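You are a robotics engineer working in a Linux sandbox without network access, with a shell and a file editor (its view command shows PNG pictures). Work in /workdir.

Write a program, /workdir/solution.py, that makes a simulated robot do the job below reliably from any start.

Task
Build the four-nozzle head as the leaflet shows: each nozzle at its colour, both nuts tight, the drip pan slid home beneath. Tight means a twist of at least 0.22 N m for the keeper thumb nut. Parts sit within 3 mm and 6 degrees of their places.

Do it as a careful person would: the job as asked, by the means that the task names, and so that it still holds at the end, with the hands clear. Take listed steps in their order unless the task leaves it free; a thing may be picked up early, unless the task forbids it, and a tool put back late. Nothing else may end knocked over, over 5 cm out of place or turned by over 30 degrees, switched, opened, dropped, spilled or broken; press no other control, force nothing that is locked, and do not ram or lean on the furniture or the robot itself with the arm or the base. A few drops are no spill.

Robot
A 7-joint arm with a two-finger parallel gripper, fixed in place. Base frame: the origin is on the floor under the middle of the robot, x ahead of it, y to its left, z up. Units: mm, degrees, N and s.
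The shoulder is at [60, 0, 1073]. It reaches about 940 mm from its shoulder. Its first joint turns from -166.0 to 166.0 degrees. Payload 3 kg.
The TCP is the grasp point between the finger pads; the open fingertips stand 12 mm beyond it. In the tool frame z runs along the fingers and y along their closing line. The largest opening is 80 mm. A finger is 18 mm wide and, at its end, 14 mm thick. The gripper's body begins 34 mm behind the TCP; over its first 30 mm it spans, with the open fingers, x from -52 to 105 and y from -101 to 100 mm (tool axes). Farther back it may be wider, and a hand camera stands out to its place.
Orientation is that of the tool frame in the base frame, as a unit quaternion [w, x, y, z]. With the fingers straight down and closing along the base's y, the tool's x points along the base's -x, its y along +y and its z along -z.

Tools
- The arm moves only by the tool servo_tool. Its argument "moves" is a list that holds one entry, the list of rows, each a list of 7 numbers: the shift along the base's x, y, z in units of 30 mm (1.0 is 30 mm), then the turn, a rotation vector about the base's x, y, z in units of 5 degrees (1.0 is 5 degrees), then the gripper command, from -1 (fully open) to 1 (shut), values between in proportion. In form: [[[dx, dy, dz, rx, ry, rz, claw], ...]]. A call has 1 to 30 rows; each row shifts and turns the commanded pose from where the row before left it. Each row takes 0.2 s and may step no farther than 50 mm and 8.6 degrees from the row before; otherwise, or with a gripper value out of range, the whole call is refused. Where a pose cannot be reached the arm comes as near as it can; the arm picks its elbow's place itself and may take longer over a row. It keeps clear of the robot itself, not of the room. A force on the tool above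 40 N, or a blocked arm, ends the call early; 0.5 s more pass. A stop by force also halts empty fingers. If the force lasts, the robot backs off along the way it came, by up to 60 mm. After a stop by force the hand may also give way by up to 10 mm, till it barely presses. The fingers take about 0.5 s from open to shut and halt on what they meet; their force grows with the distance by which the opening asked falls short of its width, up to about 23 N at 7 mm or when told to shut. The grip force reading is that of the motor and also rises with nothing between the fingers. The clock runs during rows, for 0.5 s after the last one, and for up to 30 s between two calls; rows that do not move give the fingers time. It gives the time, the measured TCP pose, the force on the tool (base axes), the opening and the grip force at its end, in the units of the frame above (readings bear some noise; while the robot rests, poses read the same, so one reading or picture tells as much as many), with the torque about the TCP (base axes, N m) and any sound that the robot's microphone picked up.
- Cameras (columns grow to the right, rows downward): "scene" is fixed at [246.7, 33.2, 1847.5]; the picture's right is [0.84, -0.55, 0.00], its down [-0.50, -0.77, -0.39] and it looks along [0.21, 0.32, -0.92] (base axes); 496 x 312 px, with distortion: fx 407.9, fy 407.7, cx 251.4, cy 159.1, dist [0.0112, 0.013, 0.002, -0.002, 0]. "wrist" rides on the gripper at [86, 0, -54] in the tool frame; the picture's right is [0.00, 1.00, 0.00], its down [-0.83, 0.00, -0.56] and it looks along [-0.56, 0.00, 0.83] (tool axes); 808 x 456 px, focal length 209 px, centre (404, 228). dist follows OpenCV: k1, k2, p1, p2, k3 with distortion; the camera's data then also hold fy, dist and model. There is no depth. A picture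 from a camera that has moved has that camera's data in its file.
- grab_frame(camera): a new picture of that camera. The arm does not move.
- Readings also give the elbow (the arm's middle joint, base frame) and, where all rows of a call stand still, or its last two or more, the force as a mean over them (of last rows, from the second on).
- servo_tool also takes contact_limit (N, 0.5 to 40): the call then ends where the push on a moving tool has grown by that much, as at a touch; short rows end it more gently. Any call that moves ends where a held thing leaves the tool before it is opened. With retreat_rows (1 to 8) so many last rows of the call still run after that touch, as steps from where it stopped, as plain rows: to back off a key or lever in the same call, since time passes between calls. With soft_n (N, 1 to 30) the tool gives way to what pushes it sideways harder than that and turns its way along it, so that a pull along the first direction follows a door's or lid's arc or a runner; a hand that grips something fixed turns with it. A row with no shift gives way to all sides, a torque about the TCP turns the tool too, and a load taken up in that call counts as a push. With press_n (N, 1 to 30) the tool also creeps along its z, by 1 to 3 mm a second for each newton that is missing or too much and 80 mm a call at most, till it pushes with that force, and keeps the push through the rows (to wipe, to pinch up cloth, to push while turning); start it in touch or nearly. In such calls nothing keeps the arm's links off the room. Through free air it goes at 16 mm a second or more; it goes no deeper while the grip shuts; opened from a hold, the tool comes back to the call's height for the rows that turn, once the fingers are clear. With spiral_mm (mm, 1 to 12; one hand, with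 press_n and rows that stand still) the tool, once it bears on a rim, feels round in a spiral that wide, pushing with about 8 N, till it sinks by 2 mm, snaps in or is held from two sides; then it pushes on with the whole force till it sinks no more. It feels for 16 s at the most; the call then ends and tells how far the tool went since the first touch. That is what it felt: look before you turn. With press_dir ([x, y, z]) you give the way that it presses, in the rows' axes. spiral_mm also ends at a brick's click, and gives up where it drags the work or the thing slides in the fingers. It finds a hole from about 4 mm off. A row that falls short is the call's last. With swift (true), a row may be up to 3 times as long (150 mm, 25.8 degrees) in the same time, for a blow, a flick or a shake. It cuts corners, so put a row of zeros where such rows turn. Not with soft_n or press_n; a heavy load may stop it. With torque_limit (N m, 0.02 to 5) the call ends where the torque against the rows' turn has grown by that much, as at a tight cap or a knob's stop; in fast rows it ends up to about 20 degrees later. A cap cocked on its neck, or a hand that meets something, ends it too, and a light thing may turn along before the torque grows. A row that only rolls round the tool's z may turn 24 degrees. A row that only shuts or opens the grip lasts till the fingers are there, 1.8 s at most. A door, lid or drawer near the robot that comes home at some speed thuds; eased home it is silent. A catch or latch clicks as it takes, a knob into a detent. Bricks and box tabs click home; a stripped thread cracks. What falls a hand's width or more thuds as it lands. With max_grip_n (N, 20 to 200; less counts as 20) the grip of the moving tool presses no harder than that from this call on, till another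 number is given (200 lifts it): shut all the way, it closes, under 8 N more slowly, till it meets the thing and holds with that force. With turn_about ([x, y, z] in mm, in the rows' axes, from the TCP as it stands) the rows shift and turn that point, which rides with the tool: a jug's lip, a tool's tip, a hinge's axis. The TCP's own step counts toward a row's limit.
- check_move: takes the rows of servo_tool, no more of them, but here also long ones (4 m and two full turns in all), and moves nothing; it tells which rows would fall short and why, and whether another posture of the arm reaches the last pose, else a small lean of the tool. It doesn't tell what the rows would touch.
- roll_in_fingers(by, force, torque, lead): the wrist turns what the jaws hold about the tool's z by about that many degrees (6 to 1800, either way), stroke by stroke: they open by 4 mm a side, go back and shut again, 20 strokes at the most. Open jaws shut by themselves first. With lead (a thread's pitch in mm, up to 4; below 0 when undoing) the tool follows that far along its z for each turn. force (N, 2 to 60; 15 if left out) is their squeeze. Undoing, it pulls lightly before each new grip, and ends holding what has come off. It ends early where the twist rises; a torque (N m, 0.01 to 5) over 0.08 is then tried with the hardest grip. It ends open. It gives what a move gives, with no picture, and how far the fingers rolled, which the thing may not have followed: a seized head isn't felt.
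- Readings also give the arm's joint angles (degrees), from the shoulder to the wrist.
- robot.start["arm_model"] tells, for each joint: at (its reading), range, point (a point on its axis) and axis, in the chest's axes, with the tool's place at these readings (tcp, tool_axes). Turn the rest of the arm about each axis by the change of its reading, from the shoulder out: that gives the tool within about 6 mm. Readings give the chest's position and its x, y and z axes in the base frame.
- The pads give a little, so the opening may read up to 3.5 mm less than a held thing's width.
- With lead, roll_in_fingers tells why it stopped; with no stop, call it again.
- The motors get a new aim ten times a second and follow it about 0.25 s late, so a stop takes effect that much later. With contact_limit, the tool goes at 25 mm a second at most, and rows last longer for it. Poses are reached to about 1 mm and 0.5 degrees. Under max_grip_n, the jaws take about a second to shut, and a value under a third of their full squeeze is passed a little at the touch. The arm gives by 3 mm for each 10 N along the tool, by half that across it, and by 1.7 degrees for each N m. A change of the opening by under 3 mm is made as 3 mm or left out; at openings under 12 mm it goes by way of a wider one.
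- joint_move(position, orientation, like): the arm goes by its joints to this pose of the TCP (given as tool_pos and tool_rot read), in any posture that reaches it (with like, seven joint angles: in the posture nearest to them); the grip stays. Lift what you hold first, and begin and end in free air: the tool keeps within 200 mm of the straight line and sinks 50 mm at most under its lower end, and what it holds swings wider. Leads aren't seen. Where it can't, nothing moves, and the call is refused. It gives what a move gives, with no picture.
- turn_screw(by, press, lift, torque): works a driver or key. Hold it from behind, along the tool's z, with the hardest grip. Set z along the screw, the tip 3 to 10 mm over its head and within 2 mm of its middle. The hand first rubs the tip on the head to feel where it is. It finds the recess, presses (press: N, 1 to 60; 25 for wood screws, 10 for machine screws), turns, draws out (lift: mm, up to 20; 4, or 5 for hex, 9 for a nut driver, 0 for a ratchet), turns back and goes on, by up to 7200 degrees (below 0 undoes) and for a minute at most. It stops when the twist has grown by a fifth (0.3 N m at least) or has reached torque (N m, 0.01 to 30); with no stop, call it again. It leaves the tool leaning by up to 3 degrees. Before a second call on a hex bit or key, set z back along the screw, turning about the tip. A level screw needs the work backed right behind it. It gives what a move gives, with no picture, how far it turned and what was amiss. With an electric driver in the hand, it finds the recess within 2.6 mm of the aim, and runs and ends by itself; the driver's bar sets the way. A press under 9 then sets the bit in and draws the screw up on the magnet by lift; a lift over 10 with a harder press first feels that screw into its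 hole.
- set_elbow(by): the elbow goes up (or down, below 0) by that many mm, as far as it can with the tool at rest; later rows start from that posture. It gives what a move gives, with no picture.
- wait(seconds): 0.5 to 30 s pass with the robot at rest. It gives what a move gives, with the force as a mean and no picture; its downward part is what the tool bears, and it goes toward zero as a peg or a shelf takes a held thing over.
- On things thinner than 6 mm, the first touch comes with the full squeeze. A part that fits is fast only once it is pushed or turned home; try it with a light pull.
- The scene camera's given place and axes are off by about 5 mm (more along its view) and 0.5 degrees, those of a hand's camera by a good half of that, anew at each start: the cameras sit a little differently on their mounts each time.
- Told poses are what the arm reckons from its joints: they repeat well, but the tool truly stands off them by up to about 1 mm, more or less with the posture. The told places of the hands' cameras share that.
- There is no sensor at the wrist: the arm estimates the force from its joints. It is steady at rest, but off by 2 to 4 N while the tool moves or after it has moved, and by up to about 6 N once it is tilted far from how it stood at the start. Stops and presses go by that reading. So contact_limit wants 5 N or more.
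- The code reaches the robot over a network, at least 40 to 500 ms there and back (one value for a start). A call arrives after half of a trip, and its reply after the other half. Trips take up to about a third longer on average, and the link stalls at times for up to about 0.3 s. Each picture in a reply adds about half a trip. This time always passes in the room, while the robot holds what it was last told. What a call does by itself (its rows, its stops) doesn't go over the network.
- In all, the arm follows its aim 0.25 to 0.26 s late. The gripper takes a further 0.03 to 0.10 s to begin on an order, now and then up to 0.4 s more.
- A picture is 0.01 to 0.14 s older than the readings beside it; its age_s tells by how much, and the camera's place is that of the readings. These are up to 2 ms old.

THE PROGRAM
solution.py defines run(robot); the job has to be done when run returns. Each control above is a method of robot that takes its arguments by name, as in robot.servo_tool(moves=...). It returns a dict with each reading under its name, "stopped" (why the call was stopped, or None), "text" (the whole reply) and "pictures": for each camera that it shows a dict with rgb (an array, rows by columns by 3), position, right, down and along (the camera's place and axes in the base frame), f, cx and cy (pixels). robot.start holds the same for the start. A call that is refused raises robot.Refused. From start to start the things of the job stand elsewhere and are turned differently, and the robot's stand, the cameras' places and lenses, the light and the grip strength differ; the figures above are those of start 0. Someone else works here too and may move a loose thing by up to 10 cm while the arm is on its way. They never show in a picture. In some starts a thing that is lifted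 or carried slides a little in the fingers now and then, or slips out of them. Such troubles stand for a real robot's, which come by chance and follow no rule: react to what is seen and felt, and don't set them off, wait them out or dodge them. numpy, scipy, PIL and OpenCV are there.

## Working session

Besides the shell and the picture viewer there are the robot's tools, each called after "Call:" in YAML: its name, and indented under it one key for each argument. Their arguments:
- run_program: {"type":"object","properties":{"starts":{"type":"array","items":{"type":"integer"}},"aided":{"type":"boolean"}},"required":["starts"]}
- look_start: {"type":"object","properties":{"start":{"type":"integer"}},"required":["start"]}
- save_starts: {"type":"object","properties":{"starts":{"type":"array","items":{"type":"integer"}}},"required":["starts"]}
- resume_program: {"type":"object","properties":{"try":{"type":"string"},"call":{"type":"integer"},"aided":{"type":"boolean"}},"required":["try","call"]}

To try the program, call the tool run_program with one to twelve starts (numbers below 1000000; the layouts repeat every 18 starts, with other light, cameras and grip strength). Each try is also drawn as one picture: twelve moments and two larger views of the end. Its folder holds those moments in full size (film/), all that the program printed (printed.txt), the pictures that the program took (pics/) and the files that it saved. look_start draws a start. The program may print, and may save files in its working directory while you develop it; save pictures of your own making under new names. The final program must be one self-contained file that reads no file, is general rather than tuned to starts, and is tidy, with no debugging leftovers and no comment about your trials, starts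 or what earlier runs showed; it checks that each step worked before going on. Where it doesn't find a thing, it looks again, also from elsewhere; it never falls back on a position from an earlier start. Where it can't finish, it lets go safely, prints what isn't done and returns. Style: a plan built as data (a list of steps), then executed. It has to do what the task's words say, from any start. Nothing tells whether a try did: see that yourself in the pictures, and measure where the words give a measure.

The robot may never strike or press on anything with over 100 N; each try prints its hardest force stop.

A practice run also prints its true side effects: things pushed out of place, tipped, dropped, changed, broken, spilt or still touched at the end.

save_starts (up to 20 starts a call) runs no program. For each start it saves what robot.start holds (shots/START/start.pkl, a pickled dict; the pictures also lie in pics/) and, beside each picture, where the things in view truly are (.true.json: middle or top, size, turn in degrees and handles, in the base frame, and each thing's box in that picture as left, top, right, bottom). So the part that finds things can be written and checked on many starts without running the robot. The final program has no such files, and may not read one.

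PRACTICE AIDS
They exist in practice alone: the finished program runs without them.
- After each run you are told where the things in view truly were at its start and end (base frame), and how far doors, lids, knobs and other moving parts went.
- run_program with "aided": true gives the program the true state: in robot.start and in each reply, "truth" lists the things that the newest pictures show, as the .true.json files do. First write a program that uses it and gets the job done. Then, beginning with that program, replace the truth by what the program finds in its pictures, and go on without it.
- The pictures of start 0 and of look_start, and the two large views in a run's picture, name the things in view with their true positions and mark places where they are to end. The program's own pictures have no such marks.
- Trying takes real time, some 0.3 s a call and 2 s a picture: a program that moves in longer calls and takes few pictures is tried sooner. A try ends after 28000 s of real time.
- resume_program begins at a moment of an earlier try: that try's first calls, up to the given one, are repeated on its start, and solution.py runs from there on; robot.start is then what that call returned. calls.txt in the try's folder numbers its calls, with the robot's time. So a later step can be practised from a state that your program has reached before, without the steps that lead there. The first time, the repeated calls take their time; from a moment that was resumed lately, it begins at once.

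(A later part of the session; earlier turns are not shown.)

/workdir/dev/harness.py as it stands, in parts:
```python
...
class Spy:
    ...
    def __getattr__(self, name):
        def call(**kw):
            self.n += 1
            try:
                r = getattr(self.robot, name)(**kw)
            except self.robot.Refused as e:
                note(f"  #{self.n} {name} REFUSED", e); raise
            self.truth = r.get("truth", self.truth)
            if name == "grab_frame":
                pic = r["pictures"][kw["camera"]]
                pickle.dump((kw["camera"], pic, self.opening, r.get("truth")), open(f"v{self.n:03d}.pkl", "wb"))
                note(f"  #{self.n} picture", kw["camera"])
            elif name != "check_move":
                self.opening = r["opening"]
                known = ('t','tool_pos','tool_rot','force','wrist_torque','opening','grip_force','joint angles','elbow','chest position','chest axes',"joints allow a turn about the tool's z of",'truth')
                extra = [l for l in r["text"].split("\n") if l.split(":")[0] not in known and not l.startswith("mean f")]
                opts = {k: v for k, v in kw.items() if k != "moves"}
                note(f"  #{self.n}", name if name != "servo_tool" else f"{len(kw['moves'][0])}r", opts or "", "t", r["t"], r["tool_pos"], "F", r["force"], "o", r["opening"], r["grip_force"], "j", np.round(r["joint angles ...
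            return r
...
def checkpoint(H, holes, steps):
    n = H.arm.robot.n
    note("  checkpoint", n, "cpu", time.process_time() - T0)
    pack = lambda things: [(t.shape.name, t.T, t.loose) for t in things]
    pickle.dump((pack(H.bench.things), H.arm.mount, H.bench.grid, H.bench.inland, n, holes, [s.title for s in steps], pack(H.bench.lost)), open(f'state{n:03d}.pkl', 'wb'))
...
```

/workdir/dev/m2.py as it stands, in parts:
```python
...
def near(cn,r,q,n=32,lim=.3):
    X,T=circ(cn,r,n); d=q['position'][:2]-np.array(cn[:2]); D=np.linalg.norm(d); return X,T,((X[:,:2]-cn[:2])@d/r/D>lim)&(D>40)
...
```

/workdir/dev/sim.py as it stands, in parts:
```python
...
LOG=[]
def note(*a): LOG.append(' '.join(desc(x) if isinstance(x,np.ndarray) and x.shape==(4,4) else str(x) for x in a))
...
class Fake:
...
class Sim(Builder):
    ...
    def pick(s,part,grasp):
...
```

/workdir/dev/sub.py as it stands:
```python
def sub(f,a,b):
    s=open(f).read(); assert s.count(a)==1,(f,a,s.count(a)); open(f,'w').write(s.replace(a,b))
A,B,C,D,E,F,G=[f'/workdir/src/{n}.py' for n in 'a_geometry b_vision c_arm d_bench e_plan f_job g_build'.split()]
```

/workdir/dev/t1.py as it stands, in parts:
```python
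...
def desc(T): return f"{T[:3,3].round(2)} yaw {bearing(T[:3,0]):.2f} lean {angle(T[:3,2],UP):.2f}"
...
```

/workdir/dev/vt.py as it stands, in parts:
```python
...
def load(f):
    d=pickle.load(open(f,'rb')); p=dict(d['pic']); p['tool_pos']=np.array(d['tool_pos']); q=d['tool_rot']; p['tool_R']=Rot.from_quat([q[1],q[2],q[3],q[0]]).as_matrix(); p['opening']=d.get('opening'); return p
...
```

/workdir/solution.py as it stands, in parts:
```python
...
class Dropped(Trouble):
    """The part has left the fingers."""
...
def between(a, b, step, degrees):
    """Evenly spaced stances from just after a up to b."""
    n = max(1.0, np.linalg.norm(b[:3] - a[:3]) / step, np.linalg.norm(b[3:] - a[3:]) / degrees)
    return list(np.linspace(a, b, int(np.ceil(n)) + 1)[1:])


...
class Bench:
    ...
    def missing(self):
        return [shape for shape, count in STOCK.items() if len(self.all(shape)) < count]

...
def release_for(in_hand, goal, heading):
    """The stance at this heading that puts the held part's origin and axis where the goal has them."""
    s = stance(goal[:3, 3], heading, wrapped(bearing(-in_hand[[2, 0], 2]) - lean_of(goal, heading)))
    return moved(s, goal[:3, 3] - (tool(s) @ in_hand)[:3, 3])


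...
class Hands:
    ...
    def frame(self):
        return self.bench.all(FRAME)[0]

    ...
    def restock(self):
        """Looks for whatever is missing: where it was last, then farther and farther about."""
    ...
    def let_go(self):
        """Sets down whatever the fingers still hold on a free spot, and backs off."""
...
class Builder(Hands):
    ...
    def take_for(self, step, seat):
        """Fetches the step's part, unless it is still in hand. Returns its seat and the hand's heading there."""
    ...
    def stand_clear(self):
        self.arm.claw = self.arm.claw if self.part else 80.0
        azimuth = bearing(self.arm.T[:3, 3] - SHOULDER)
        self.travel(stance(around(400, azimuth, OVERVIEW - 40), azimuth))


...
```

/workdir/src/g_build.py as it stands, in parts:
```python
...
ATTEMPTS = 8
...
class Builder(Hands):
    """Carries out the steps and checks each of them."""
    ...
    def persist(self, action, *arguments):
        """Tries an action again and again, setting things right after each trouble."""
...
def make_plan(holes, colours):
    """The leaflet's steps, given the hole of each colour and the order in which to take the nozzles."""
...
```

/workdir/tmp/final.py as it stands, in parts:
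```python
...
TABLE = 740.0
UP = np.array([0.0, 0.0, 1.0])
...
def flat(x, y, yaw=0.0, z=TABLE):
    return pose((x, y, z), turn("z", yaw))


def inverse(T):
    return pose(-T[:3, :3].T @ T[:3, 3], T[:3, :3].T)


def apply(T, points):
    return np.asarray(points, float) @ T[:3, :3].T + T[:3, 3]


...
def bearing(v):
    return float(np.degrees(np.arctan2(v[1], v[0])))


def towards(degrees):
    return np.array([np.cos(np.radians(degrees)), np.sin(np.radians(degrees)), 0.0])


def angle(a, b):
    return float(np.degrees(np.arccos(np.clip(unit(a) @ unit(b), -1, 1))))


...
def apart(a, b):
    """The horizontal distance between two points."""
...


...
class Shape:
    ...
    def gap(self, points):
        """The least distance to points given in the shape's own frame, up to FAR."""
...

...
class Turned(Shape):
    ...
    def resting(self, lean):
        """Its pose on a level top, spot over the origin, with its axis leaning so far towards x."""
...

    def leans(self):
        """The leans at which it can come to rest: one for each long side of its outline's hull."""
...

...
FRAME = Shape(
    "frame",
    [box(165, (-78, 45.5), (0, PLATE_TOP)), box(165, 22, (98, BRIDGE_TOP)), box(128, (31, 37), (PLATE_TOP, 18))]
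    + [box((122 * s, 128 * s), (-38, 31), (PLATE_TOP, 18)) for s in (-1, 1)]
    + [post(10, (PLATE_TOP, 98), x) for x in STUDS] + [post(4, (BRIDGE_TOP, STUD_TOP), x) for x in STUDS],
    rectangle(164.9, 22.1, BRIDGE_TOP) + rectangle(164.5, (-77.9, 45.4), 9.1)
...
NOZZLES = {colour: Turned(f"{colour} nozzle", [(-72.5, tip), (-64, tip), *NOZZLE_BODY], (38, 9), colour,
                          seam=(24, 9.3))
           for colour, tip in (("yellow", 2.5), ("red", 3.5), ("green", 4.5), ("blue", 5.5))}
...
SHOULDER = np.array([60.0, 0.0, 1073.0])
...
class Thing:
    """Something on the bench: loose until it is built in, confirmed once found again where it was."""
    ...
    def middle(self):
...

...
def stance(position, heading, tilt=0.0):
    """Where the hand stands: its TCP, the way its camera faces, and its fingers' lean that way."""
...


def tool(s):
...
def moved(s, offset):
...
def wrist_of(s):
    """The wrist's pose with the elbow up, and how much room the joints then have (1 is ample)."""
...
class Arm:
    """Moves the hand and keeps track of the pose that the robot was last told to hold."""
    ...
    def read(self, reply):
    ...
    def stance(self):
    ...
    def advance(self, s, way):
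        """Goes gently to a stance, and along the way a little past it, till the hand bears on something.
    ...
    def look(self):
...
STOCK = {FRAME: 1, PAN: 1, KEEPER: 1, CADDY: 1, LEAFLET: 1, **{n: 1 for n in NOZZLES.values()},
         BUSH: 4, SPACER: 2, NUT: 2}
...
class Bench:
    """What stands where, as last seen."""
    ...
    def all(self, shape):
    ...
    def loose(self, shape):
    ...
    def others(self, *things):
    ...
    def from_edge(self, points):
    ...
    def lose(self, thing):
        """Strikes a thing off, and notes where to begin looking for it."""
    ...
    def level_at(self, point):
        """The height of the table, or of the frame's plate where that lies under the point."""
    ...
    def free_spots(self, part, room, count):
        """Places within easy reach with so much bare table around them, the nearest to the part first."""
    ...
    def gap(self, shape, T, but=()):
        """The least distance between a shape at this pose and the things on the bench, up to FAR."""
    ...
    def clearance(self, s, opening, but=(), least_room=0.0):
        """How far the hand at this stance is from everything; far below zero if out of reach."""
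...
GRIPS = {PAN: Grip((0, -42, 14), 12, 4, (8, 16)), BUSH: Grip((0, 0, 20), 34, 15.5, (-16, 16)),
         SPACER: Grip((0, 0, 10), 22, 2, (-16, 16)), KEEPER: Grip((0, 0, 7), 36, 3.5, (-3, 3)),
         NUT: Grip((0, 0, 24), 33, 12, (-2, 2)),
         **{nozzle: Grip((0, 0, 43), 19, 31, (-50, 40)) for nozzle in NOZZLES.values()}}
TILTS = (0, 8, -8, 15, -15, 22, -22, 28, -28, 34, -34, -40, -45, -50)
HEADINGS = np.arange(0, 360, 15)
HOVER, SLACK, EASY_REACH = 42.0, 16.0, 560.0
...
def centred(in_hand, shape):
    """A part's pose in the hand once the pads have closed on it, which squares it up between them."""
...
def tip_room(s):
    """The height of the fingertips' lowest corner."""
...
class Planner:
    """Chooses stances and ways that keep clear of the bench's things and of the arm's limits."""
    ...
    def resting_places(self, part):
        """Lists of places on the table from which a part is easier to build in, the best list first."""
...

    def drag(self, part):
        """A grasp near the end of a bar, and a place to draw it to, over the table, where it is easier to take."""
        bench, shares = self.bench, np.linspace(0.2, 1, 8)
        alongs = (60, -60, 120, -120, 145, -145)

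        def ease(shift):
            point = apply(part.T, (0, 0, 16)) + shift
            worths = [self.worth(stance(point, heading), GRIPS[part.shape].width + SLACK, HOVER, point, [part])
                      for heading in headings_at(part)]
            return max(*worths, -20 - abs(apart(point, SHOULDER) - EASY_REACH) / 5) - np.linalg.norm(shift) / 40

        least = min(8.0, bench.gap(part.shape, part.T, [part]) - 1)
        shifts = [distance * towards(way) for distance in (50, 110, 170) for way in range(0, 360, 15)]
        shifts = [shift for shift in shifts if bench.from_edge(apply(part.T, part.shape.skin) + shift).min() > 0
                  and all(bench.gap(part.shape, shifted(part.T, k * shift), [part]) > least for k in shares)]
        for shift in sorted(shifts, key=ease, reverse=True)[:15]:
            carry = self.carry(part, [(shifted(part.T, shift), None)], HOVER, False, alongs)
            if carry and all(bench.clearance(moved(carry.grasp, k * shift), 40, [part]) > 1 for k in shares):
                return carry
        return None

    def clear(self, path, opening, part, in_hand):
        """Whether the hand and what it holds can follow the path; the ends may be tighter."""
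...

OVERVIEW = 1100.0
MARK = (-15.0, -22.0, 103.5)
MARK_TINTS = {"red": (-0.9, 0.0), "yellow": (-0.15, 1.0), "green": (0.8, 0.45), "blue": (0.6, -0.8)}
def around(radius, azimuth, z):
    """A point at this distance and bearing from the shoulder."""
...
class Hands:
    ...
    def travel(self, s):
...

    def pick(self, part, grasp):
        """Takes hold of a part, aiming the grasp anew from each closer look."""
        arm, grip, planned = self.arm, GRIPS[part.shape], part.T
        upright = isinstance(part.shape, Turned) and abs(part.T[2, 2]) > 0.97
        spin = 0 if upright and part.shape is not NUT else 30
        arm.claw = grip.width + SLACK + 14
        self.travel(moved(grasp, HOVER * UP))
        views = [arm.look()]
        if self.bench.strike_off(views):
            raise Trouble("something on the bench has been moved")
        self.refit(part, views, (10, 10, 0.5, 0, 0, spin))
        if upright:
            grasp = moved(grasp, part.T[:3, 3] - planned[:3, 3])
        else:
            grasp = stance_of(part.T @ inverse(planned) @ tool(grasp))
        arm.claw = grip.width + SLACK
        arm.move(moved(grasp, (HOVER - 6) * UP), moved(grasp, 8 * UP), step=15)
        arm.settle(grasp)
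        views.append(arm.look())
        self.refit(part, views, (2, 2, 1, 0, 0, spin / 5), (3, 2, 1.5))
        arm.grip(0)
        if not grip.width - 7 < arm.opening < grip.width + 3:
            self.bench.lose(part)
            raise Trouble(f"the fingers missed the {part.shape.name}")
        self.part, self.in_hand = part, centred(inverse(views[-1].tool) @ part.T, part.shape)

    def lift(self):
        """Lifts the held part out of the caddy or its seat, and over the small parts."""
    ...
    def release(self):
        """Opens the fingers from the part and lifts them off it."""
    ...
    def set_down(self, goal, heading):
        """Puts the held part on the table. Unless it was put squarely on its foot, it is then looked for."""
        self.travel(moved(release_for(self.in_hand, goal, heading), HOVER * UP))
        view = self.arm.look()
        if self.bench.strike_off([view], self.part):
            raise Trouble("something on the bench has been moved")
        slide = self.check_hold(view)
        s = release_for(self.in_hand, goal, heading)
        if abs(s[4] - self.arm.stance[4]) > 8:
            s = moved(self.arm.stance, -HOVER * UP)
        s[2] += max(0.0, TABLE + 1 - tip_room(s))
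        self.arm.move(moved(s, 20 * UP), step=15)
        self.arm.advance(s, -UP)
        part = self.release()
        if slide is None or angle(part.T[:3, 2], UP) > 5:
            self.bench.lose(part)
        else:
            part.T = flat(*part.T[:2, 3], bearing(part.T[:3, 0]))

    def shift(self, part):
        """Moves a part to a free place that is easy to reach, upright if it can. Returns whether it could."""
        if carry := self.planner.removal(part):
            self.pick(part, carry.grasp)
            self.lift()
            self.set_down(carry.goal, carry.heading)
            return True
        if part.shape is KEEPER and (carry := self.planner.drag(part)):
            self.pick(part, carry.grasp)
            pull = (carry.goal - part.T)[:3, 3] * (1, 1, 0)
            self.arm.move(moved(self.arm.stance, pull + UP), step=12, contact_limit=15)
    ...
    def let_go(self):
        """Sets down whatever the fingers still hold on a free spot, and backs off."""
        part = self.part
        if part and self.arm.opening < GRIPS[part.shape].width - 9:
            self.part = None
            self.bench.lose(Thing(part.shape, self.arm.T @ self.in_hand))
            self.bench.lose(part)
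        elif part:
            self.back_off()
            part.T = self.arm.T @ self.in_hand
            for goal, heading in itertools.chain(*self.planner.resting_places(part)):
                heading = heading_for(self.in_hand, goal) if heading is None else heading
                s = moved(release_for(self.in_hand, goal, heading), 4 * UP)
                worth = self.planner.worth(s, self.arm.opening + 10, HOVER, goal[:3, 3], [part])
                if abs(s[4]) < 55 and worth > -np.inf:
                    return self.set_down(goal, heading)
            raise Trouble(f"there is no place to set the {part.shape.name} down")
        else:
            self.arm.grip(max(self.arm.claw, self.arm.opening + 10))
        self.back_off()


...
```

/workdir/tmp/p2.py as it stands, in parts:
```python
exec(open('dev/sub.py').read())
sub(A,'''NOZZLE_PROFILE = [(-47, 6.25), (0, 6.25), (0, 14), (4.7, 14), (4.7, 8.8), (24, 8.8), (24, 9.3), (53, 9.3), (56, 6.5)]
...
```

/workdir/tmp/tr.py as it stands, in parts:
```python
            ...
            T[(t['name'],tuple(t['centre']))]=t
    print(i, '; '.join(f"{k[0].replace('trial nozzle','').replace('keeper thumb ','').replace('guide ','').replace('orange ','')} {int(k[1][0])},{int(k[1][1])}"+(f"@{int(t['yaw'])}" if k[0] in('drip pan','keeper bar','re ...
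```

View /workdir/tmp/a.png

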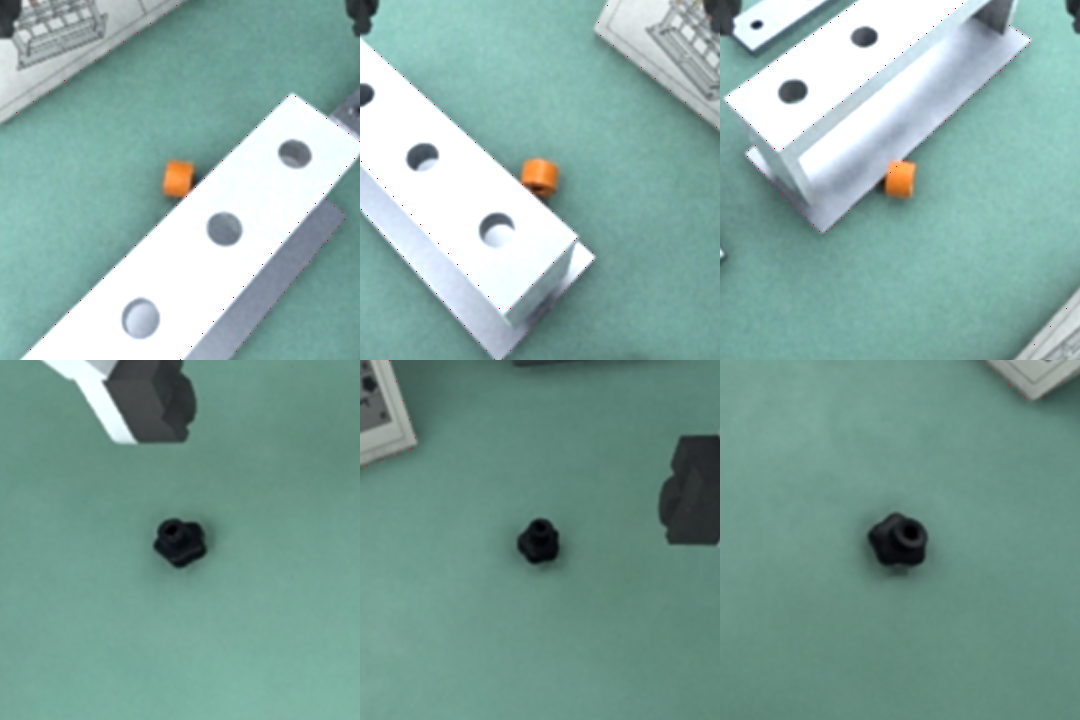

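```bash
cd /workdir; cp -r src tmp/src_023; cat > tmp/p3.py <<'EOF'
exec(open('dev/sub.py').read())
sub(E,'''    def drag(self, part):
''','''    def pinch(self, part):
        """Any grasp that holds a round part as it lies, and the stance that lays it so on a free spot."""
        shape, opening = part.shape, GRIPS[part.shape].width + SLACK
        floor, grasps = apply(part.T, shape.skin)[:, 2].min(), []
        for along, tilt, heading in itertools.product((20, -12, 43, -38) if shape in NOZZLES.values() else
                                                      shape.middle[2:], TILTS, HEADINGS):
            point = apply(part.T, (0, 0, along))
            s = stance(point, heading, tilt)
            s[2] += max(0.0, floor + 2 - tip_room(s))
            skew = abs(part.T[:3, 2] @ tool(s)[:3, 1])
            grasps.append((self.worth(s, opening, HOVER, point) - 6 * skew - abs(along - 20) / 10, s))
        worth, grasp = max(grasps, key=lambda entry: entry[0])
        note("pinch", shape.name, worth, grasp)
        if worth > -np.inf:
            in_hand = inverse(tool(grasp)) @ part.T
            for spot, turned in itertools.product(self.bench.free_spots(part, 100, 8), (0, 180, 90, -90)):
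                end = stance(spot * (1, 1, 0) + (TABLE + grasp[2] - floor) * UP,
                             bearing(spot - SHOULDER) + turned, grasp[4])
                if (self.bench.gap(shape, tool(end) @ in_hand, [part]) > 18
                        and self.worth(moved(end, 4 * UP), opening, HOVER, spot, [part]) > 0):
                    return grasp, end
        return None

    def drag(self, part):
''')
sub(F,'''    def pick(self, part, grasp):
        """Takes hold of a part, aiming the grasp anew from each closer look."""
''','''    def pick(self, part, grasp, squarely=True):
        """Takes hold of a part, aiming the grasp anew from each closer look."""
''')
sub(F,'''        if not grip.width - 7 < arm.opening < grip.width + 3:
''','''        if arm.opening < EMPTY or squarely and not grip.width - 7 < arm.opening < grip.width + 3:
''')
sub(F,'''        self.part, self.in_hand = part, centred(inverse(views[-1].tool) @ part.T, part.shape)
''','''        in_hand = inverse(views[-1].tool) @ part.T
        self.part, self.in_hand = part, centred(in_hand, part.shape) if squarely else in_hand
''')
sub(F,'''OVERVIEW = 1100.0
''','''OVERVIEW, EMPTY = 1100.0, 3.0
''')
sub(F,'''        if part and self.arm.opening < GRIPS[part.shape].width - 9:
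''','''        if part and self.arm.opening < EMPTY:
''')
sub(F,'''            part.T = flat(*part.T[:2, 3], bearing(part.T[:3, 0]))
            return True
        return False
''','''            part.T = flat(*part.T[:2, 3], bearing(part.T[:3, 0]))
            return True
        if isinstance(part.shape, Turned) and (stances := self.planner.pinch(part)):
            grasp, end = stances
            self.pick(part, grasp, squarely=False)
            self.lift()
            self.travel(moved(end, HOVER * UP))
            self.arm.advance(end, -UP)
            self.bench.lose(self.release())
            return True
        return False
''')
EOF
python tmp/p3.py
cat > dev/drops.py <<'EOF'
# offline: parts dropped at random along their way, on states of real runs
import sys
sys.argv,ARGS=['x'],sys.argv
__name__='lib'
exec(open('/workdir/dev/sim.py').read())
STATES=sorted(glob.glob('/workdir/runs/02[23]_*/state*.pkl'))
def pk(s,part,grasp,squarely=True):
    s.picks+=1; s.arm.robot.width=0
    grip=lambda o: Arm.grip(s.arm,o)
    def g(o): s.arm.robot.width=GRIPS[part.shape].width; grip(o)
    s.arm.grip=g; Builder.pick(s,part,grasp,squarely)
    def h(o): s.arm.robot.width=0; grip(o)
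    s.arm.grip=h
Sim.pick=pk
def case(seed):
    rng=np.random.default_rng(seed)
    while True:
        f=STATES[rng.integers(len(STATES))]
        th,mount,grid,inland,n,holes,titles,lost=pickle.load(open(f,'rb'))
        names={s.name:s for s in STOCK}; b=Bench(); b.grid,b.inland=grid,inland
        b.things=[Thing(names[k],T,l) for k,T,l in th]
        step={s.title:s for s in make_plan(holes,list(holes))}[titles[0]]
        if not isinstance(step.shape,Turned) or not b.loose(step.shape) or lost: continue
        parts=b.loose(step.shape); part=parts[0]
        b.things=[t for t in b.things if t is part or t not in parts]
        seat=(b.all(FRAME)[0].T@step.seat)[:3,3]
        p=part.middle+(seat-part.middle)*rng.uniform(0,1)**2
        lean=rng.choice(step.shape.leans()); yaw=rng.uniform(0,360)
        way=towards(rng.uniform(0,360)); far=rng.exponential(100); last=None
        for d in np.r_[0:far:3,far]:
            q=p+d*way
            lv=b.level_at(q)
            T=flat(*q[:2],yaw,lv+0.2)@step.shape.resting(lean)
            if b.gap(step.shape,T,[part])>0.05: last=T
            elif last is not None: break
        if last is None or b.from_edge(last[:3,3])<-40: continue
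        part.T=last
        return b,rng,step,part
def try_case(seed,verbose=False):
    b,rng,step,part=case(seed); H=Sim(b,rng,0); LOG.clear(); t0=time.process_time(); T0=part.T.copy()
    global print; keep=print; print=lambda *a:None; out='ok'
    global ATTEMPTS; ATTEMPTS=3
    try: H.persist(H.carry_out,step)
    except Trouble as t: out=f'FAIL {t}'
    print=keep
    mid=apply(T0,part.shape.middle); near=min(b.others(*b.all(part.shape)),key=lambda t:t.shape.gap(apply(inverse(t.T)@T0,part.shape.skin)))
    g=near.shape.gap(apply(inverse(near.T)@T0,part.shape.skin))
    print(seed,out,'|',part.shape.name,'lean %.0f r %.0f'%(angle(T0[:3,2],UP),apart(mid,SHOULDER)),'near',(near.shape.name,round(g),apply(inverse(near.T),mid).round()) if g<30 else '-','pinch' if any(l.startswith('pinch') for l in LOG) else '','picks',H.picks,'cpu %.0f'%(time.process_time()-t0),flush=True)
    if verbose: print('\n'.join(l for l in LOG if not l.startswith(('refit','gripped','near','short','seated'))))
    return H
if len(ARGS)>2:
    for seed in range(int(ARGS[1]),int(ARGS[2])): H=try_case(seed,int(ARGS[2])-int(ARGS[1])==1)
EOF
cat > dev/dropall.sh <<'EOF'
cd /workdir; h=$(($2/2)); export OMP_NUM_THREADS=1 OPENBLAS_NUM_THREADS=1
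timeout 560 python dev/drops.py $1 $(($1+h)) > tmp/s0.txt 2>&1 &
timeout 560 python dev/drops.py $(($1+h)) $(($1+$2)) > tmp/s1.txt 2>&1; wait
cat tmp/s0.txt tmp/s1.txt | grep -v " ok |" | sed "s/lies where the fingers can't take it/nograsp/; s/array//; s/np.float64//; s/  */ /g" | cut -c1-150; echo ok: $(cat tmp/s0.txt tmp/s1.txt | grep -c " ok |") by pinch: $(cat tmp/s0.txt tmp/s1.txt | grep " ok |" | grep -c pinch); cat tmp/s0.txt tmp/s1.txt | awk '{if($NF>m)m=$NF; t+=$NF} END{print "n",NR,"cpu max",m,"mean",t/NR}'
EOF
sh dev/dropall.sh 0 200
```

```text
0 FAIL the thumb nut nograsp | thumb nut lean 91 r 878 near - pinch picks 15 cpu 4
4 FAIL the guide bush nograsp | guide bush lean 180 r 664 near - pinch picks 15 cpu 76
5 FAIL the green nozzle nograsp | green nozzle lean 96 r 709 near ('frame', 1, ([-135., 70., 17.])) picks 15 cpu 3
10 FAIL the yellow nozzle nograsp | yellow nozzle lean 96 r 1021 near - pinch picks 0 cpu 2
11 FAIL the red nozzle nograsp | red nozzle lean 96 r 873 near ('caddy', 10, ([ 9., -60., 16.])) pinch picks 0 cpu 2
13 FAIL the thumb nut nograsp | thumb nut lean 180 r 761 near - pinch picks 15 cpu 81
14 FAIL the red nozzle nograsp | red nozzle lean 96 r 639 near ('frame', 1, ([-205., 48., 16.])) pinch picks 15 cpu 10
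15 FAIL the red nozzle nograsp | red nozzle lean 96 r 631 near - pinch picks 15 cpu 12
16 FAIL the green nozzle nograsp | green nozzle lean 96 r 540 near ('caddy', 1, ([-117., 38., 16.])) pinch picks 15 cpu 11
18 FAIL the red nozzle nograsp | red nozzle lean 96 r 740 near ('frame', 5, ([-187., 67., 17.])) pinch picks 0 cpu 16
19 FAIL the blue nozzle nograsp | blue nozzle lean 96 r 575 near ('keeper bar', 1, ([-37., -36., 16.])) pinch picks 0 cpu 16
20 FAIL the guide bush nograsp | guide bush lean 180 r 756 near ('thumb nut', 17, ([-46., -18., 12.])) pinch picks 15 cpu 81
21 FAIL the spacer nograsp | spacer lean 180 r 530 near ('frame', 1, ([ -8., -73., 18.])) pinch picks 15 cpu 86
23 FAIL the spacer nograsp | spacer lean 180 r 815 near ('leaflet', 0, ([-20., -11., 8.])) pinch picks 15 cpu 93
100 FAIL the guide bush nograsp | guide bush lean 180 r 710 near - pinch picks 15 cpu 87
101 FAIL the guide bush nograsp | guide bush lean 180 r 634 near - pinch picks 15 cpu 79
102 FAIL the thumb nut nograsp | thumb nut lean 0 r 496 near ('frame', 0, ([173., -29., 12.])) pinch picks 0 cpu 21
104 FAIL the spacer nograsp | spacer lean 180 r 510 near - pinch picks 15 cpu 84
105 FAIL the guide bush nograsp | guide bush lean 90 r 540 near ('frame', 1, ([ 39., -60., 28.])) pinch picks 0 cpu 6
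106 FAIL the blue nozzle nograsp | blue nozzle lean 96 r 657 near - picks 15 cpu 2
107 FAIL the spacer nograsp | spacer lean 90 r 580 near - picks 15 cpu 4
108 FAIL the guide bush nograsp | guide bush lean 180 r 558 near ('frame', 3, ([185., -77., 14.])) pinch picks 15 cpu 85
109 FAIL the spacer nograsp | spacer lean 90 r 496 near ('frame', 0, ([-122., -49., 22.])) pinch picks 0 cpu 8
110 FAIL the yellow nozzle nograsp | yellow nozzle lean 96 r 736 near - pinch picks 15 cpu 8
112 FAIL there is no clear way for the hand | guide bush lean 0 r 486 near ('frame', 0, ([153., -35., 22.])) picks 3 cpu 17
115 FAIL the guide bush nograsp | guide bush lean 90 r 641 near ('spacer', 11, ([-27., 26., 17.])) picks 15 cpu 4
116 FAIL the thumb nut nograsp | thumb nut lean 91 r 765 near - picks 15 cpu 5
117 FAIL the guide bush nograsp | guide bush lean 180 r 615 near ('spacer', 1, ([ 26., -14., 12.])) pinch picks 15 cpu 80
ok: 18 by pinch: 3
n 46 cpu max 93 mean 22.3478
```

```bash
cd /workdir; python dev/drops.py 107 108 | head -14| cut -c1-200; python dev/drops.py 106 107 | head -12| cut -c1-200; timeout 100 python dev/drops.py 100 101 | head -12| cut -c1-200
```

```text
107 FAIL the spacer lies where the fingers can't take it | spacer lean 90 r 580 near -  picks 15 cpu 5
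carry spacer True -inf None None
carry spacer False -inf None None
carry spacer False -inf None None
carry spacer False 25.138944824744208 [602.34 198.7  754.2    0.99   0.  ] 20.66022544354493
carry spacer True -inf None None
carry spacer False -inf None None
carry spacer False -inf None None
carry spacer False 25.521671692289615 [601.06 204.02 754.    20.66   0.  ] 20.66022544354493
carry spacer True -inf None None
carry spacer False -inf None None
carry spacer False -inf None None
carry spacer False 25.521671692289615 [601.06 204.02 754.    20.66   0.  ] 20.66022544354493
carry spacer True -inf None None
106 FAIL the blue nozzle lies where the fingers can't take it | blue nozzle lean 96 r 657 near -  picks 15 cpu 2
carry blue nozzle True -inf None None
carry blue nozzle False 24.87660857060238 [ 38.24 690.12 754.2   44.2    0.  ] 101.230891537052
carry blue nozzle True -inf None None
carry blue nozzle False 25.828667339321154 [-71.87 664.12 754.   101.23   0.  ] 103.22298571317657
carry blue nozzle True -inf None None
carry blue nozzle False 25.828667339321164 [-96.04 664.08 754.   103.22   0.  ] 103.22298571317657
carry blue nozzle True -inf None None
carry blue nozzle False 25.828667339321164 [-96.04 664.08 754.   103.22   0.  ] 103.22298571317657
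carry blue nozzle True -inf None None
carry blue nozzle False 25.828667339321164 [-96.04 664.08 754.   103.22   0.  ] 103.22298571317657
TROUBLE the blue nozzle lies where the fingers can't take it
100 FAIL the guide bush lies where the fingers can't take it | guide bush lean 180 r 710 near - pinch picks 15 cpu 94
carry guide bush True -inf None None
carry guide bush False -inf None None
carry guide bush False -inf None None
carry guide bush False -inf None None
carry guide bush False -inf None None
pinch guide bush 12.017452849519756 [635.64 416.16 754.2   45.     0.  ]
carry guide bush True -inf None None
carry guide bush False -inf None None
carry guide bush False -inf None None
carry guide bush False -inf None None
carry guide bush False -inf None None
```

```bash
cd /workdir; for d in runs/0{1,2}*; do [ -f $d/log.txt ] && grep -H "^fallen" $d/log.txt | awk '{for(i=1;i<=NF;i++) if($i=="lean"){ if($(i+2)>0.55) print $1,$2,$3,"lean",$(i+1)}}' | sed 's/log.txt:fallen//; s/runs.//' | sed 's/ [0-9.]* lean/ lean/' | uniq | tr '\n' ';' | sed 's/;[0-9a-z_]*\//;/g' | grep . ; done; python - <<'EOF'
import sys
sys.argv=['x']
exec(open('/workdir/dev/drops.py').read())
b,rng,step,part=case(107)
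P=Planner(b)
for tilt in TILTS:
    for z in (754.,757,760,763):
        print(tilt,z,round(b.clearance(stance(np.array([600,200,z]),20,tilt),38,[part]),1),round(tip_room(stance(np.array([600,200,z]),20,tilt))-740,1),end=' | ')
    print()
EOF
```

```text
020_start6/ guide bush lean 0.00; spacer lean 90.00; spacer lean 0.00;
020_start7/ spacer lean 90.00; spacer lean 0.00;
021_start11/ thumb nut lean 0.00;
021_start12/ spacer lean 0.00;
021_start4/ spacer lean 0.00;
021_start7/ thumb nut lean 0.00; thumb nut lean 58.00; thumb nut lean 0.00; thumb nut lean 91.00;
021_start8/ guide bush lean 68.00; guide bush lean 0.00; spacer lean 0.00;
021_start9/ spacer lean 0.00; guide bush lean 0.00; spacer lean 0.00; guide bush lean 0.00; spacer lean 0.00; guide bush lean 0.00; spacer lean 0.00;
022_start9/ guide bush lean 0.00;
023_start1001/ guide bush lean 0.00;
023_start1003/ guide bush lean 0.00; thumb nut lean 0.00;
023_start1004/ spacer lean 0.00; thumb nut lean 0.00;
023_start1006/ guide bush lean 0.00; spacer lean 90.00;
023_start1008/ guide bush lean 0.00; thumb nut lean 180.00;
0 754.0 2.0 2.0 | 0 757 5.0 5.0 | 0 760 8.0 8.0 | 0 763 11.0 11.0 | 
8 754.0 0.9 0.9 | 8 757 3.9 3.9 | 8 760 6.9 6.9 | 8 763 8.8 9.9 | 
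-8 754.0 0.9 0.9 | -8 757 3.9 3.9 | -8 760 6.9 6.9 | -8 763 9.9 9.9 | 
15 754.0 0.1 0.1 | 15 757 3.1 3.1 | 15 760 3.5 6.1 | 15 763 3.8 9.1 | 
-15 754.0 0.1 0.1 | -15 757 3.1 3.1 | -15 760 6.1 6.1 | -15 763 9.1 9.1 | 
22 754.0 -0.5 -0.5 | 22 757 -0.3 2.5 | 22 760 -0.9 5.5 | 22 763 -0.9 8.5 | 
-22 754.0 -0.5 -0.5 | -22 757 2.5 2.5 | -22 760 5.5 5.5 | -22 763 8.5 8.5 | 
28 754.0 -3.8 -0.8 | 28 757 -1.7 2.2 | 28 760 -1.8 5.2 | 28 763 -1.8 8.2 | 
-28 754.0 -0.8 -0.8 | -28 757 2.2 2.2 | -28 760 5.2 5.2 | -28 763 8.2 8.2 | 
34 754.0 -30.0 -1.0 | 34 757 -30.0 2.0 | 34 760 -30.0 5.0 | 34 763 -30.0 8.0 | 
-34 754.0 -1.0 -1.0 | -34 757 2.0 2.0 | -34 760 5.0 5.0 | -34 763 8.0 8.0 | 
-40 754.0 -1.0 -1.0 | -40 757 2.0 2.0 | -40 760 5.0 5.0 | -40 763 8.0 8.0 | 
-45 754.0 -0.8 -0.8 | -45 757 2.2 2.2 | -45 760 5.2 5.2 | -45 763 8.2 8.2 | 
-50 754.0 -0.6 -0.6 | -50 757 2.4 2.4 | -50 760 5.4 5.4 | -50 763 8.4 8.4 | 
```

```bash
cd /workdir; python - <<'EOF'
import sys
sys.argv=['x']
exec(open('/workdir/dev/drops.py').read())
b,rng,step,part=case(107)
P=Planner(b)
print(desc(part.T), apply(inverse(b.all(FRAME)[0].T),part.middle))
lists=P.resting_places(part)
print([len(l) for l in lists])
for l in lists[:2]:
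    print({tuple(g[:2,3].round()) for g,h in l})
for r in (400,480,560,640,720,800):
    for turned in (0,180,90,45,135):
        print(r,turned,[ (t,round(wrist_of(stance(around(r,20,757),20+turned,t))[1],1)) for t in (-50,-40,-28,0,22,28,34,40,50)])
print(Fake().start.keys())
import pickle
st=pickle.load(open('/workdir/shots/0/start.pkl','rb'))
print([j['range'] for j in st['arm_model']['joints']] if isinstance(st['arm_model'],dict) and 'joints' in st['arm_model'] else st['arm_model'])
EOF
```

```text
[612.34 198.88 751.3 ] yaw -179.01 lean 90.00 [287.91   8.25  11.13]
[35, 70, 70]
{(np.float64(555.0), np.float64(181.0)), (np.float64(627.0), np.float64(253.0)), (np.float64(651.0), np.float64(205.0)), (np.float64(603.0), np.float64(205.0)), (np.float64(603.0), np.float64(157.0))}
{(np.float64(649.0), np.float64(204.0)), (np.float64(652.0), np.float64(203.0)), (np.float64(603.0), np.float64(155.0)), (np.float64(652.0), np.float64(206.0)), (np.float64(626.0), np.float64(251.0)), (np.float64(554.0), np.float64(183.0)), (np.float64(626.0), np.float64(254.0)), (np.float64(628.0), np.float64(251.0)), (np.float64(602.0), np.float64(159.0)), (np.float64(653.0), np.float64(204.0)), (np.float64(625.0), np.float64(252.0)), (np.float64(601.0), np.float64(206.0)), (np.float64(557.0), np.float64(181.0)), (np.float64(649.0), np.float64(206.0)), (np.float64(553.0), np.float64(180.0)), (np.float64(605.0), np.float64(157.0)), (np.float64(554.0), np.float64(179.0)), (np.float64(629.0), np.float64(252.0)), (np.float64(602.0), np.float64(207.0)), (np.float64(650.0), np.float64(207.0)), (np.float64(602.0), np.float64(155.0)), (np.float64(604.0), np.float64(158.0)), (np.float64(556.0), np.float64(179.0)), (np.float64(557.0), np.float64(180.0)), (np.float64(601.0), np.float64(156.0)), (np.float64(605.0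), np.float64(205.0)), (np.float64(556.0), np.float64(182.0)), (np.float64(605.0), np.float64(156.0)), (np.float64(602.0), np.float64(203.0)), (np.float64(553.0), np.float64(182.0)), (np.float64(604.0), np.float64(203.0)), (np.float64(628.0), np.float64(255.0)), (np.float64(629.0), np.float64(254.0)), (np.float64(604.0), np.float64(206.0)), (np.float64(650.0), np.float64(203.0)), (np.float64(653.0), np.float64(205.0)), (np.float64(625.0), np.float64(253.0)), (np.float64(601.0), np.float64(204.0)), (np.float64(601.0), np.float64(158.0)), (np.float64(605.0), np.float64(204.0))}
400 0 [(-50, np.float64(5.0)), (-40, np.float64(4.3)), (-28, np.float64(3.6)), (0, np.float64(1.5)), (22, np.float64(-0.4)), (28, np.float64(-0.9)), (34, np.float64(-1.5)), (40, np.float64(-2.0)), (50, np.float64(-2.8))]
400 180 [(-50, np.float64(-2.8)), (-40, np.float64(-2.0)), (-28, np.float64(-0.9)), (0, np.float64(1.0)), (22, np.float64(1.0)), (28, np.float64(1.0)), (34, np.float64(1.0)), (40, np.float64(1.0)), (50, np.float64(1.0))]
400 90 [(-50, np.float64(2.5)), (-40, np.float64(2.1)), (-28, np.float64(1.8)), (0, np.float64(1.5)), (22, np.float64(1.7)), (28, np.float64(1.8)), (34, np.float64(2.0)), (40, np.float64(2.1)), (50, np.float64(2.5))]
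400 45 [(-50, np.float64(4.4)), (-40, np.float64(3.8)), (-28, np.float64(3.1)), (0, np.float64(1.5)), (22, np.float64(0.3)), (28, np.float64(-0.0)), (34, np.float64(-0.3)), (40, np.float64(-0.6)), (50, np.float64(-1.0))]
400 135 [(-50, np.float64(-1.0)), (-40, np.float64(-0.6)), (-28, np.float64(-0.0)), (0, np.float64(1.5)), (22, np.float64(2.8)), (28, np.float64(2.9)), (34, np.float64(2.8)), (40, np.float64(2.8)), (50, np.float64(2.7))]
480 0 [(-50, np.float64(4.7)), (-40, np.float64(4.8)), (-28, np.float64(4.0)), (0, np.float64(1.9)), (22, np.float64(0.1)), (28, np.float64(-0.4)), (34, np.float64(-0.9)), (40, np.float64(-1.4)), (50, np.float64(-2.1))]
480 180 [(-50, np.float64(-2.1)), (-40, np.float64(-1.4)), (-28, np.float64(-0.4)), (0, np.float64(1.0)), (22, np.float64(1.0)), (28, np.float64(1.0)), (34, np.float64(1.0)), (40, np.float64(1.0)), (50, np.float64(1.0))]
480 90 [(-50, np.float64(2.8)), (-40, np.float64(2.5)), (-28, np.float64(2.2)), (0, np.float64(1.9)), (22, np.float64(2.1)), (28, np.float64(2.2)), (34, np.float64(2.3)), (40, np.float64(2.5)), (50, np.float64(2.8))]
480 45 [(-50, np.float64(4.8)), (-40, np.float64(4.2)), (-28, np.float64(3.5)), (0, np.float64(1.9)), (22, np.float64(0.7)), (28, np.float64(0.4)), (34, np.float64(0.2)), (40, np.float64(-0.1)), (50, np.float64(-0.6))]
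480 135 [(-50, np.float64(-0.6)), (-40, np.float64(-0.1)), (-28, np.float64(0.4)), (0, np.float64(1.9)), (22, np.float64(3.0)), (28, np.float64(2.9)), (34, np.float64(2.9)), (40, np.float64(2.8)), (50, np.float64(2.8))]
560 0 [(-50, np.float64(1.6)), (-40, np.float64(3.1)), (-28, np.float64(4.5)), (0, np.float64(2.3)), (22, np.float64(0.6)), (28, np.float64(0.1)), (34, np.float64(-0.3)), (40, np.float64(-0.8)), (50, np.float64(-1.5))]
560 180 [(-50, np.float64(-1.5)), (-40, np.float64(-0.8)), (-28, np.float64(0.1)), (0, np.float64(1.0)), (22, np.float64(1.0)), (28, np.float64(1.0)), (34, np.float64(1.0)), (40, np.float64(1.0)), (50, np.float64(1.0))]
560 90 [(-50, np.float64(3.1)), (-40, np.float64(2.8)), (-28, np.float64(2.6)), (0, np.float64(2.3)), (22, np.float64(2.5)), (28, np.float64(2.6)), (34, np.float64(2.7)), (40, np.float64(2.8)), (50, np.float64(3.1))]
560 45 [(-50, np.float64(3.3)), (-40, np.float64(4.6)), (-28, np.float64(4.0)), (0, np.float64(2.3)), (22, np.float64(1.2)), (28, np.float64(0.9)), (34, np.float64(0.6)), (40, np.float64(0.3)), (50, np.float64(-0.2))]
560 135 [(-50, np.float64(-0.2)), (-40, np.float64(0.3)), (-28, np.float64(0.9)), (0, np.float64(2.3)), (22, np.float64(3.0)), (28, np.float64(3.0)), (34, np.float64(2.9)), (40, np.float64(2.9)), (50, np.float64(2.8))]
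640 0 [(-50, np.float64(-1.6)), (-40, np.float64(-0.0)), (-28, np.float64(1.8)), (0, np.float64(2.8)), (22, np.float64(1.1)), (28, np.float64(0.6)), (34, np.float64(0.2)), (40, np.float64(-0.3)), (50, np.float64(-1.0))]
640 180 [(-50, np.float64(-1.0)), (-40, np.float64(-0.3)), (-28, np.float64(0.6)), (0, np.float64(1.0)), (22, np.float64(1.0)), (28, np.float64(1.0)), (34, np.float64(0.9)), (40, np.float64(-0.0)), (50, np.float64(-1.6))]
640 90 [(-50, np.float64(3.5)), (-40, np.float64(3.3)), (-28, np.float64(3.0)), (0, np.float64(2.8)), (22, np.float64(2.9)), (28, np.float64(3.0)), (34, np.float64(3.1)), (40, np.float64(3.3)), (50, np.float64(3.5))]
640 45 [(-50, np.float64(0.3)), (-40, np.float64(1.5)), (-28, np.float64(2.9)), (0, np.float64(2.8)), (22, np.float64(1.6)), (28, np.float64(1.3)), (34, np.float64(1.0)), (40, np.float64(0.7)), (50, np.float64(0.2))]
640 135 [(-50, np.float64(0.2)), (-40, np.float64(0.7)), (-28, np.float64(1.3)), (0, np.float64(2.8)), (22, np.float64(3.1)), (28, np.float64(2.9)), (34, np.float64(2.2)), (40, np.float64(1.5)), (50, np.float64(0.3))]
720 0 [(-50, np.float64(-4.7)), (-40, np.float64(-3.2)), (-28, np.float64(-1.3)), (0, np.float64(2.8)), (22, np.float64(1.6)), (28, np.float64(1.1)), (34, np.float64(0.7)), (40, np.float64(0.2)), (50, np.float64(-0.4))]
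720 180 [(-50, np.float64(-0.4)), (-40, np.float64(0.2)), (-28, np.float64(1.0)), (0, np.float64(1.0)), (22, np.float64(-0.4)), (28, np.float64(-1.3)), (34, np.float64(-2.3)), (40, np.float64(-3.2)), (50, np.float64(-4.7))]
720 90 [(-50, np.float64(1.5)), (-40, np.float64(2.0)), (-28, np.float64(2.4)), (0, np.float64(2.8)), (22, np.float64(2.6)), (28, np.float64(2.4)), (34, np.float64(2.2)), (40, np.float64(2.0)), (50, np.float64(1.5))]
720 45 [(-50, np.float64(-2.8)), (-40, np.float64(-1.6)), (-28, np.float64(-0.2)), (0, np.float64(2.8)), (22, np.float64(2.2)), (28, np.float64(1.8)), (34, np.float64(1.5)), (40, np.float64(1.2)), (50, np.float64(0.7))]
720 135 [(-50, np.float64(0.7)), (-40, np.float64(1.2)), (-28, np.float64(1.8)), (0, np.float64(2.8)), (22, np.float64(0.5)), (28, np.float64(-0.2)), (34, np.float64(-0.9)), (40, np.float64(-1.6)), (50, np.float64(-2.8))]
800 0 [(-50, np.float64(-7.9)), (-40, np.float64(-6.4)), (-28, np.float64(-4.5)), (0, np.float64(-0.3)), (22, np.float64(2.1)), (28, np.float64(1.8)), (34, np.float64(1.3)), (40, np.float64(0.9)), (50, np.float64(0.2))]
800 180 [(-50, np.float64(0.2)), (-40, np.float64(0.9)), (-28, np.float64(1.0)), (0, np.float64(-0.3)), (22, np.float64(-3.6)), (28, np.float64(-4.5)), (34, np.float64(-5.4)), (40, np.float64(-6.4)), (50, np.float64(-7.9))]
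800 90 [(-50, np.float64(-1.5)), (-40, np.float64(-1.1)), (-28, np.float64(-0.7)), (0, np.float64(-0.3)), (22, np.float64(-0.6)), (28, np.float64(-0.7)), (34, np.float64(-0.9)), (40, np.float64(-1.1)), (50, np.float64(-1.5))]
800 45 [(-50, np.float64(-6.0)), (-40, np.float64(-4.8)), (-28, np.float64(-3.4)), (0, np.float64(-0.3)), (22, np.float64(1.4)), (28, np.float64(1.7)), (34, np.float64(2.0)), (40, np.float64(1.8)), (50, np.float64(1.3))]
800 135 [(-50, np.float64(1.3)), (-40, np.float64(1.8)), (-28, np.float64(1.7)), (0, np.float64(-0.3)), (22, np.float64(-2.7)), (28, np.float64(-3.4)), (34, np.float64(-4.1)), (40, np.float64(-4.8)), (50, np.float64(-6.0))]
dict_keys(['tool_rot', 'tool_pos', 'force', 'opening', 'stopped', 'text', 'joint angles'])
{'at': [78.99, -29.46, 0.89, 149.07, 0.62, 60.44, 79.57], 'range': [[-164.0, 164.0], [-99.0, 99.0], [-164.0, 164.0], [6.0, 174.0], [-164.0, 164.0], [-33.0, 179.0], [-209.0, 119.0]], 'point': [[60.0, 0.0, 0.0], [60.0, 0.0, 0.0], [30.3, -152.5, 275.1], [42.8, -81.8, 315.7], [110.2, 286.7, 197.7], [110.2, 286.7, 197.7], [126.1, 373.1, 90.6]], 'axis': [[0.0, 0.0, 1.0], [-0.9816, 0.1909, 0.0], [-0.0939, -0.4827, 0.8707], [-0.9841, 0.1776, -0.0077], [0.1581, 0.8549, -0.4941], [-0.9831, 0.1829, 0.0018], [-0.0019, -0.0006, -1.0]], 'slides': [False, False, False, False, False, False, False], 'tcp': [125.9, 373.1, -9.4], 'tool_axes': [[-1.0, 0.0018, 0.0019], [0.0018, 1.0, -0.0006], [-0.0019, -0.0006, -1.0]]}
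```

```bash
cd /workdir; cat > dev/inject.py <<'EOF'

# ---------------- practice only: opens the fingers in mid-carry, to test the recovery
RNG = None
def drop_on_way(H, s):
    arm = H.arm
    path = [arm.stance]
    for t in H.planner.way(arm.stance, s, arm.opening, H.part, H.in_hand):
        path += between(path[-1], t, 45, 7.5)
    k = int(RNG.integers(1, max(2, len(path) - 2)))
    rows, aim = [], arm.aim
    for i, t in enumerate(path[1:k + 3]):
        T = tool(t); spin = Rotation.from_matrix(T[:3, :3] @ aim[:3, :3].T).as_rotvec(degrees=True)
        rows.append([*((T[:3, 3] - aim[:3, 3]) / 30).tolist(), *(spin / 5).tolist(), 1 - (arm.opening + 14) / 40 if i >= k else 1]); aim = T
    rows = rows[-60:]
    for i in range(0, len(rows), 30): arm.call("servo_tool", moves=[rows[i:i + 30]])
    note("INJECT", H.part.shape.name, "at", arm.T[:3, 3], "row", k, "of", len(path))
    arm.grip(0)
    raise Dropped("test drop")
def report(H, shape):
    tr = H.arm.robot.truth or []
    key = shape.name.split()[0] if shape in NOZZLES.values() else shape.name
    note("TRUTH", [(t["centre"], t.get("yaw"), t.get("tilt"), t.get("foot_top_z")) for t in tr if key in t["name"]])
def collect(robot):
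    global RNG
    RNG = np.random.default_rng(int(np.asarray(robot.start["pictures"]["wrist"]["rgb"]).sum()))
    H = Builder(Spy(robot)); H.persist(H.survey); holes = H.persist(H.read_marks)
    reach = {thing.shape: apart(thing.middle, SHOULDER) for thing in H.bench.things}
    steps = make_plan(holes, sorted(holes, key=lambda colour: reach.get(NOZZLES[colour], np.inf)))
    H.persist(H.carry_out, steps[0])
    for step in steps[1:]:
        if step.shape is None: continue
        note("STEP", step.title); checkpoint(H, holes, steps)
        try:
            seat, heading = H.take_for(step, step.seat)
            drop_on_way(H, moved(release_for(H.in_hand, H.frame.T @ seat, heading), (step.entry + 12) * UP))
        except Trouble as t:
            note("TROUBLE", t)
        try:
            H.let_go(); before = list(H.bench.things); checkpoint(H, holes, steps); H.restock(); report(H, step.shape)
            for t in H.bench.things:
                if t not in before and t.shape is step.shape:
                    t.loose = False; note("GOT", t.shape.name, t.T, t.middle)
            if step.shape in H.bench.missing():
                note("NOTFOUND", step.shape.name); H.bench.lost = []
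                H.bench.things.append(Thing(step.shape, flat(-900, 0), False))
        except Trouble as t:
            note("TROUBLE", t)
    H.stand_clear()
EOF
cat src/*.py dev/harness.py dev/inject.py > solution.py; echo "run = collect" >> solution.py; python -m py_compile solution.py
```

```text
(no output)
```

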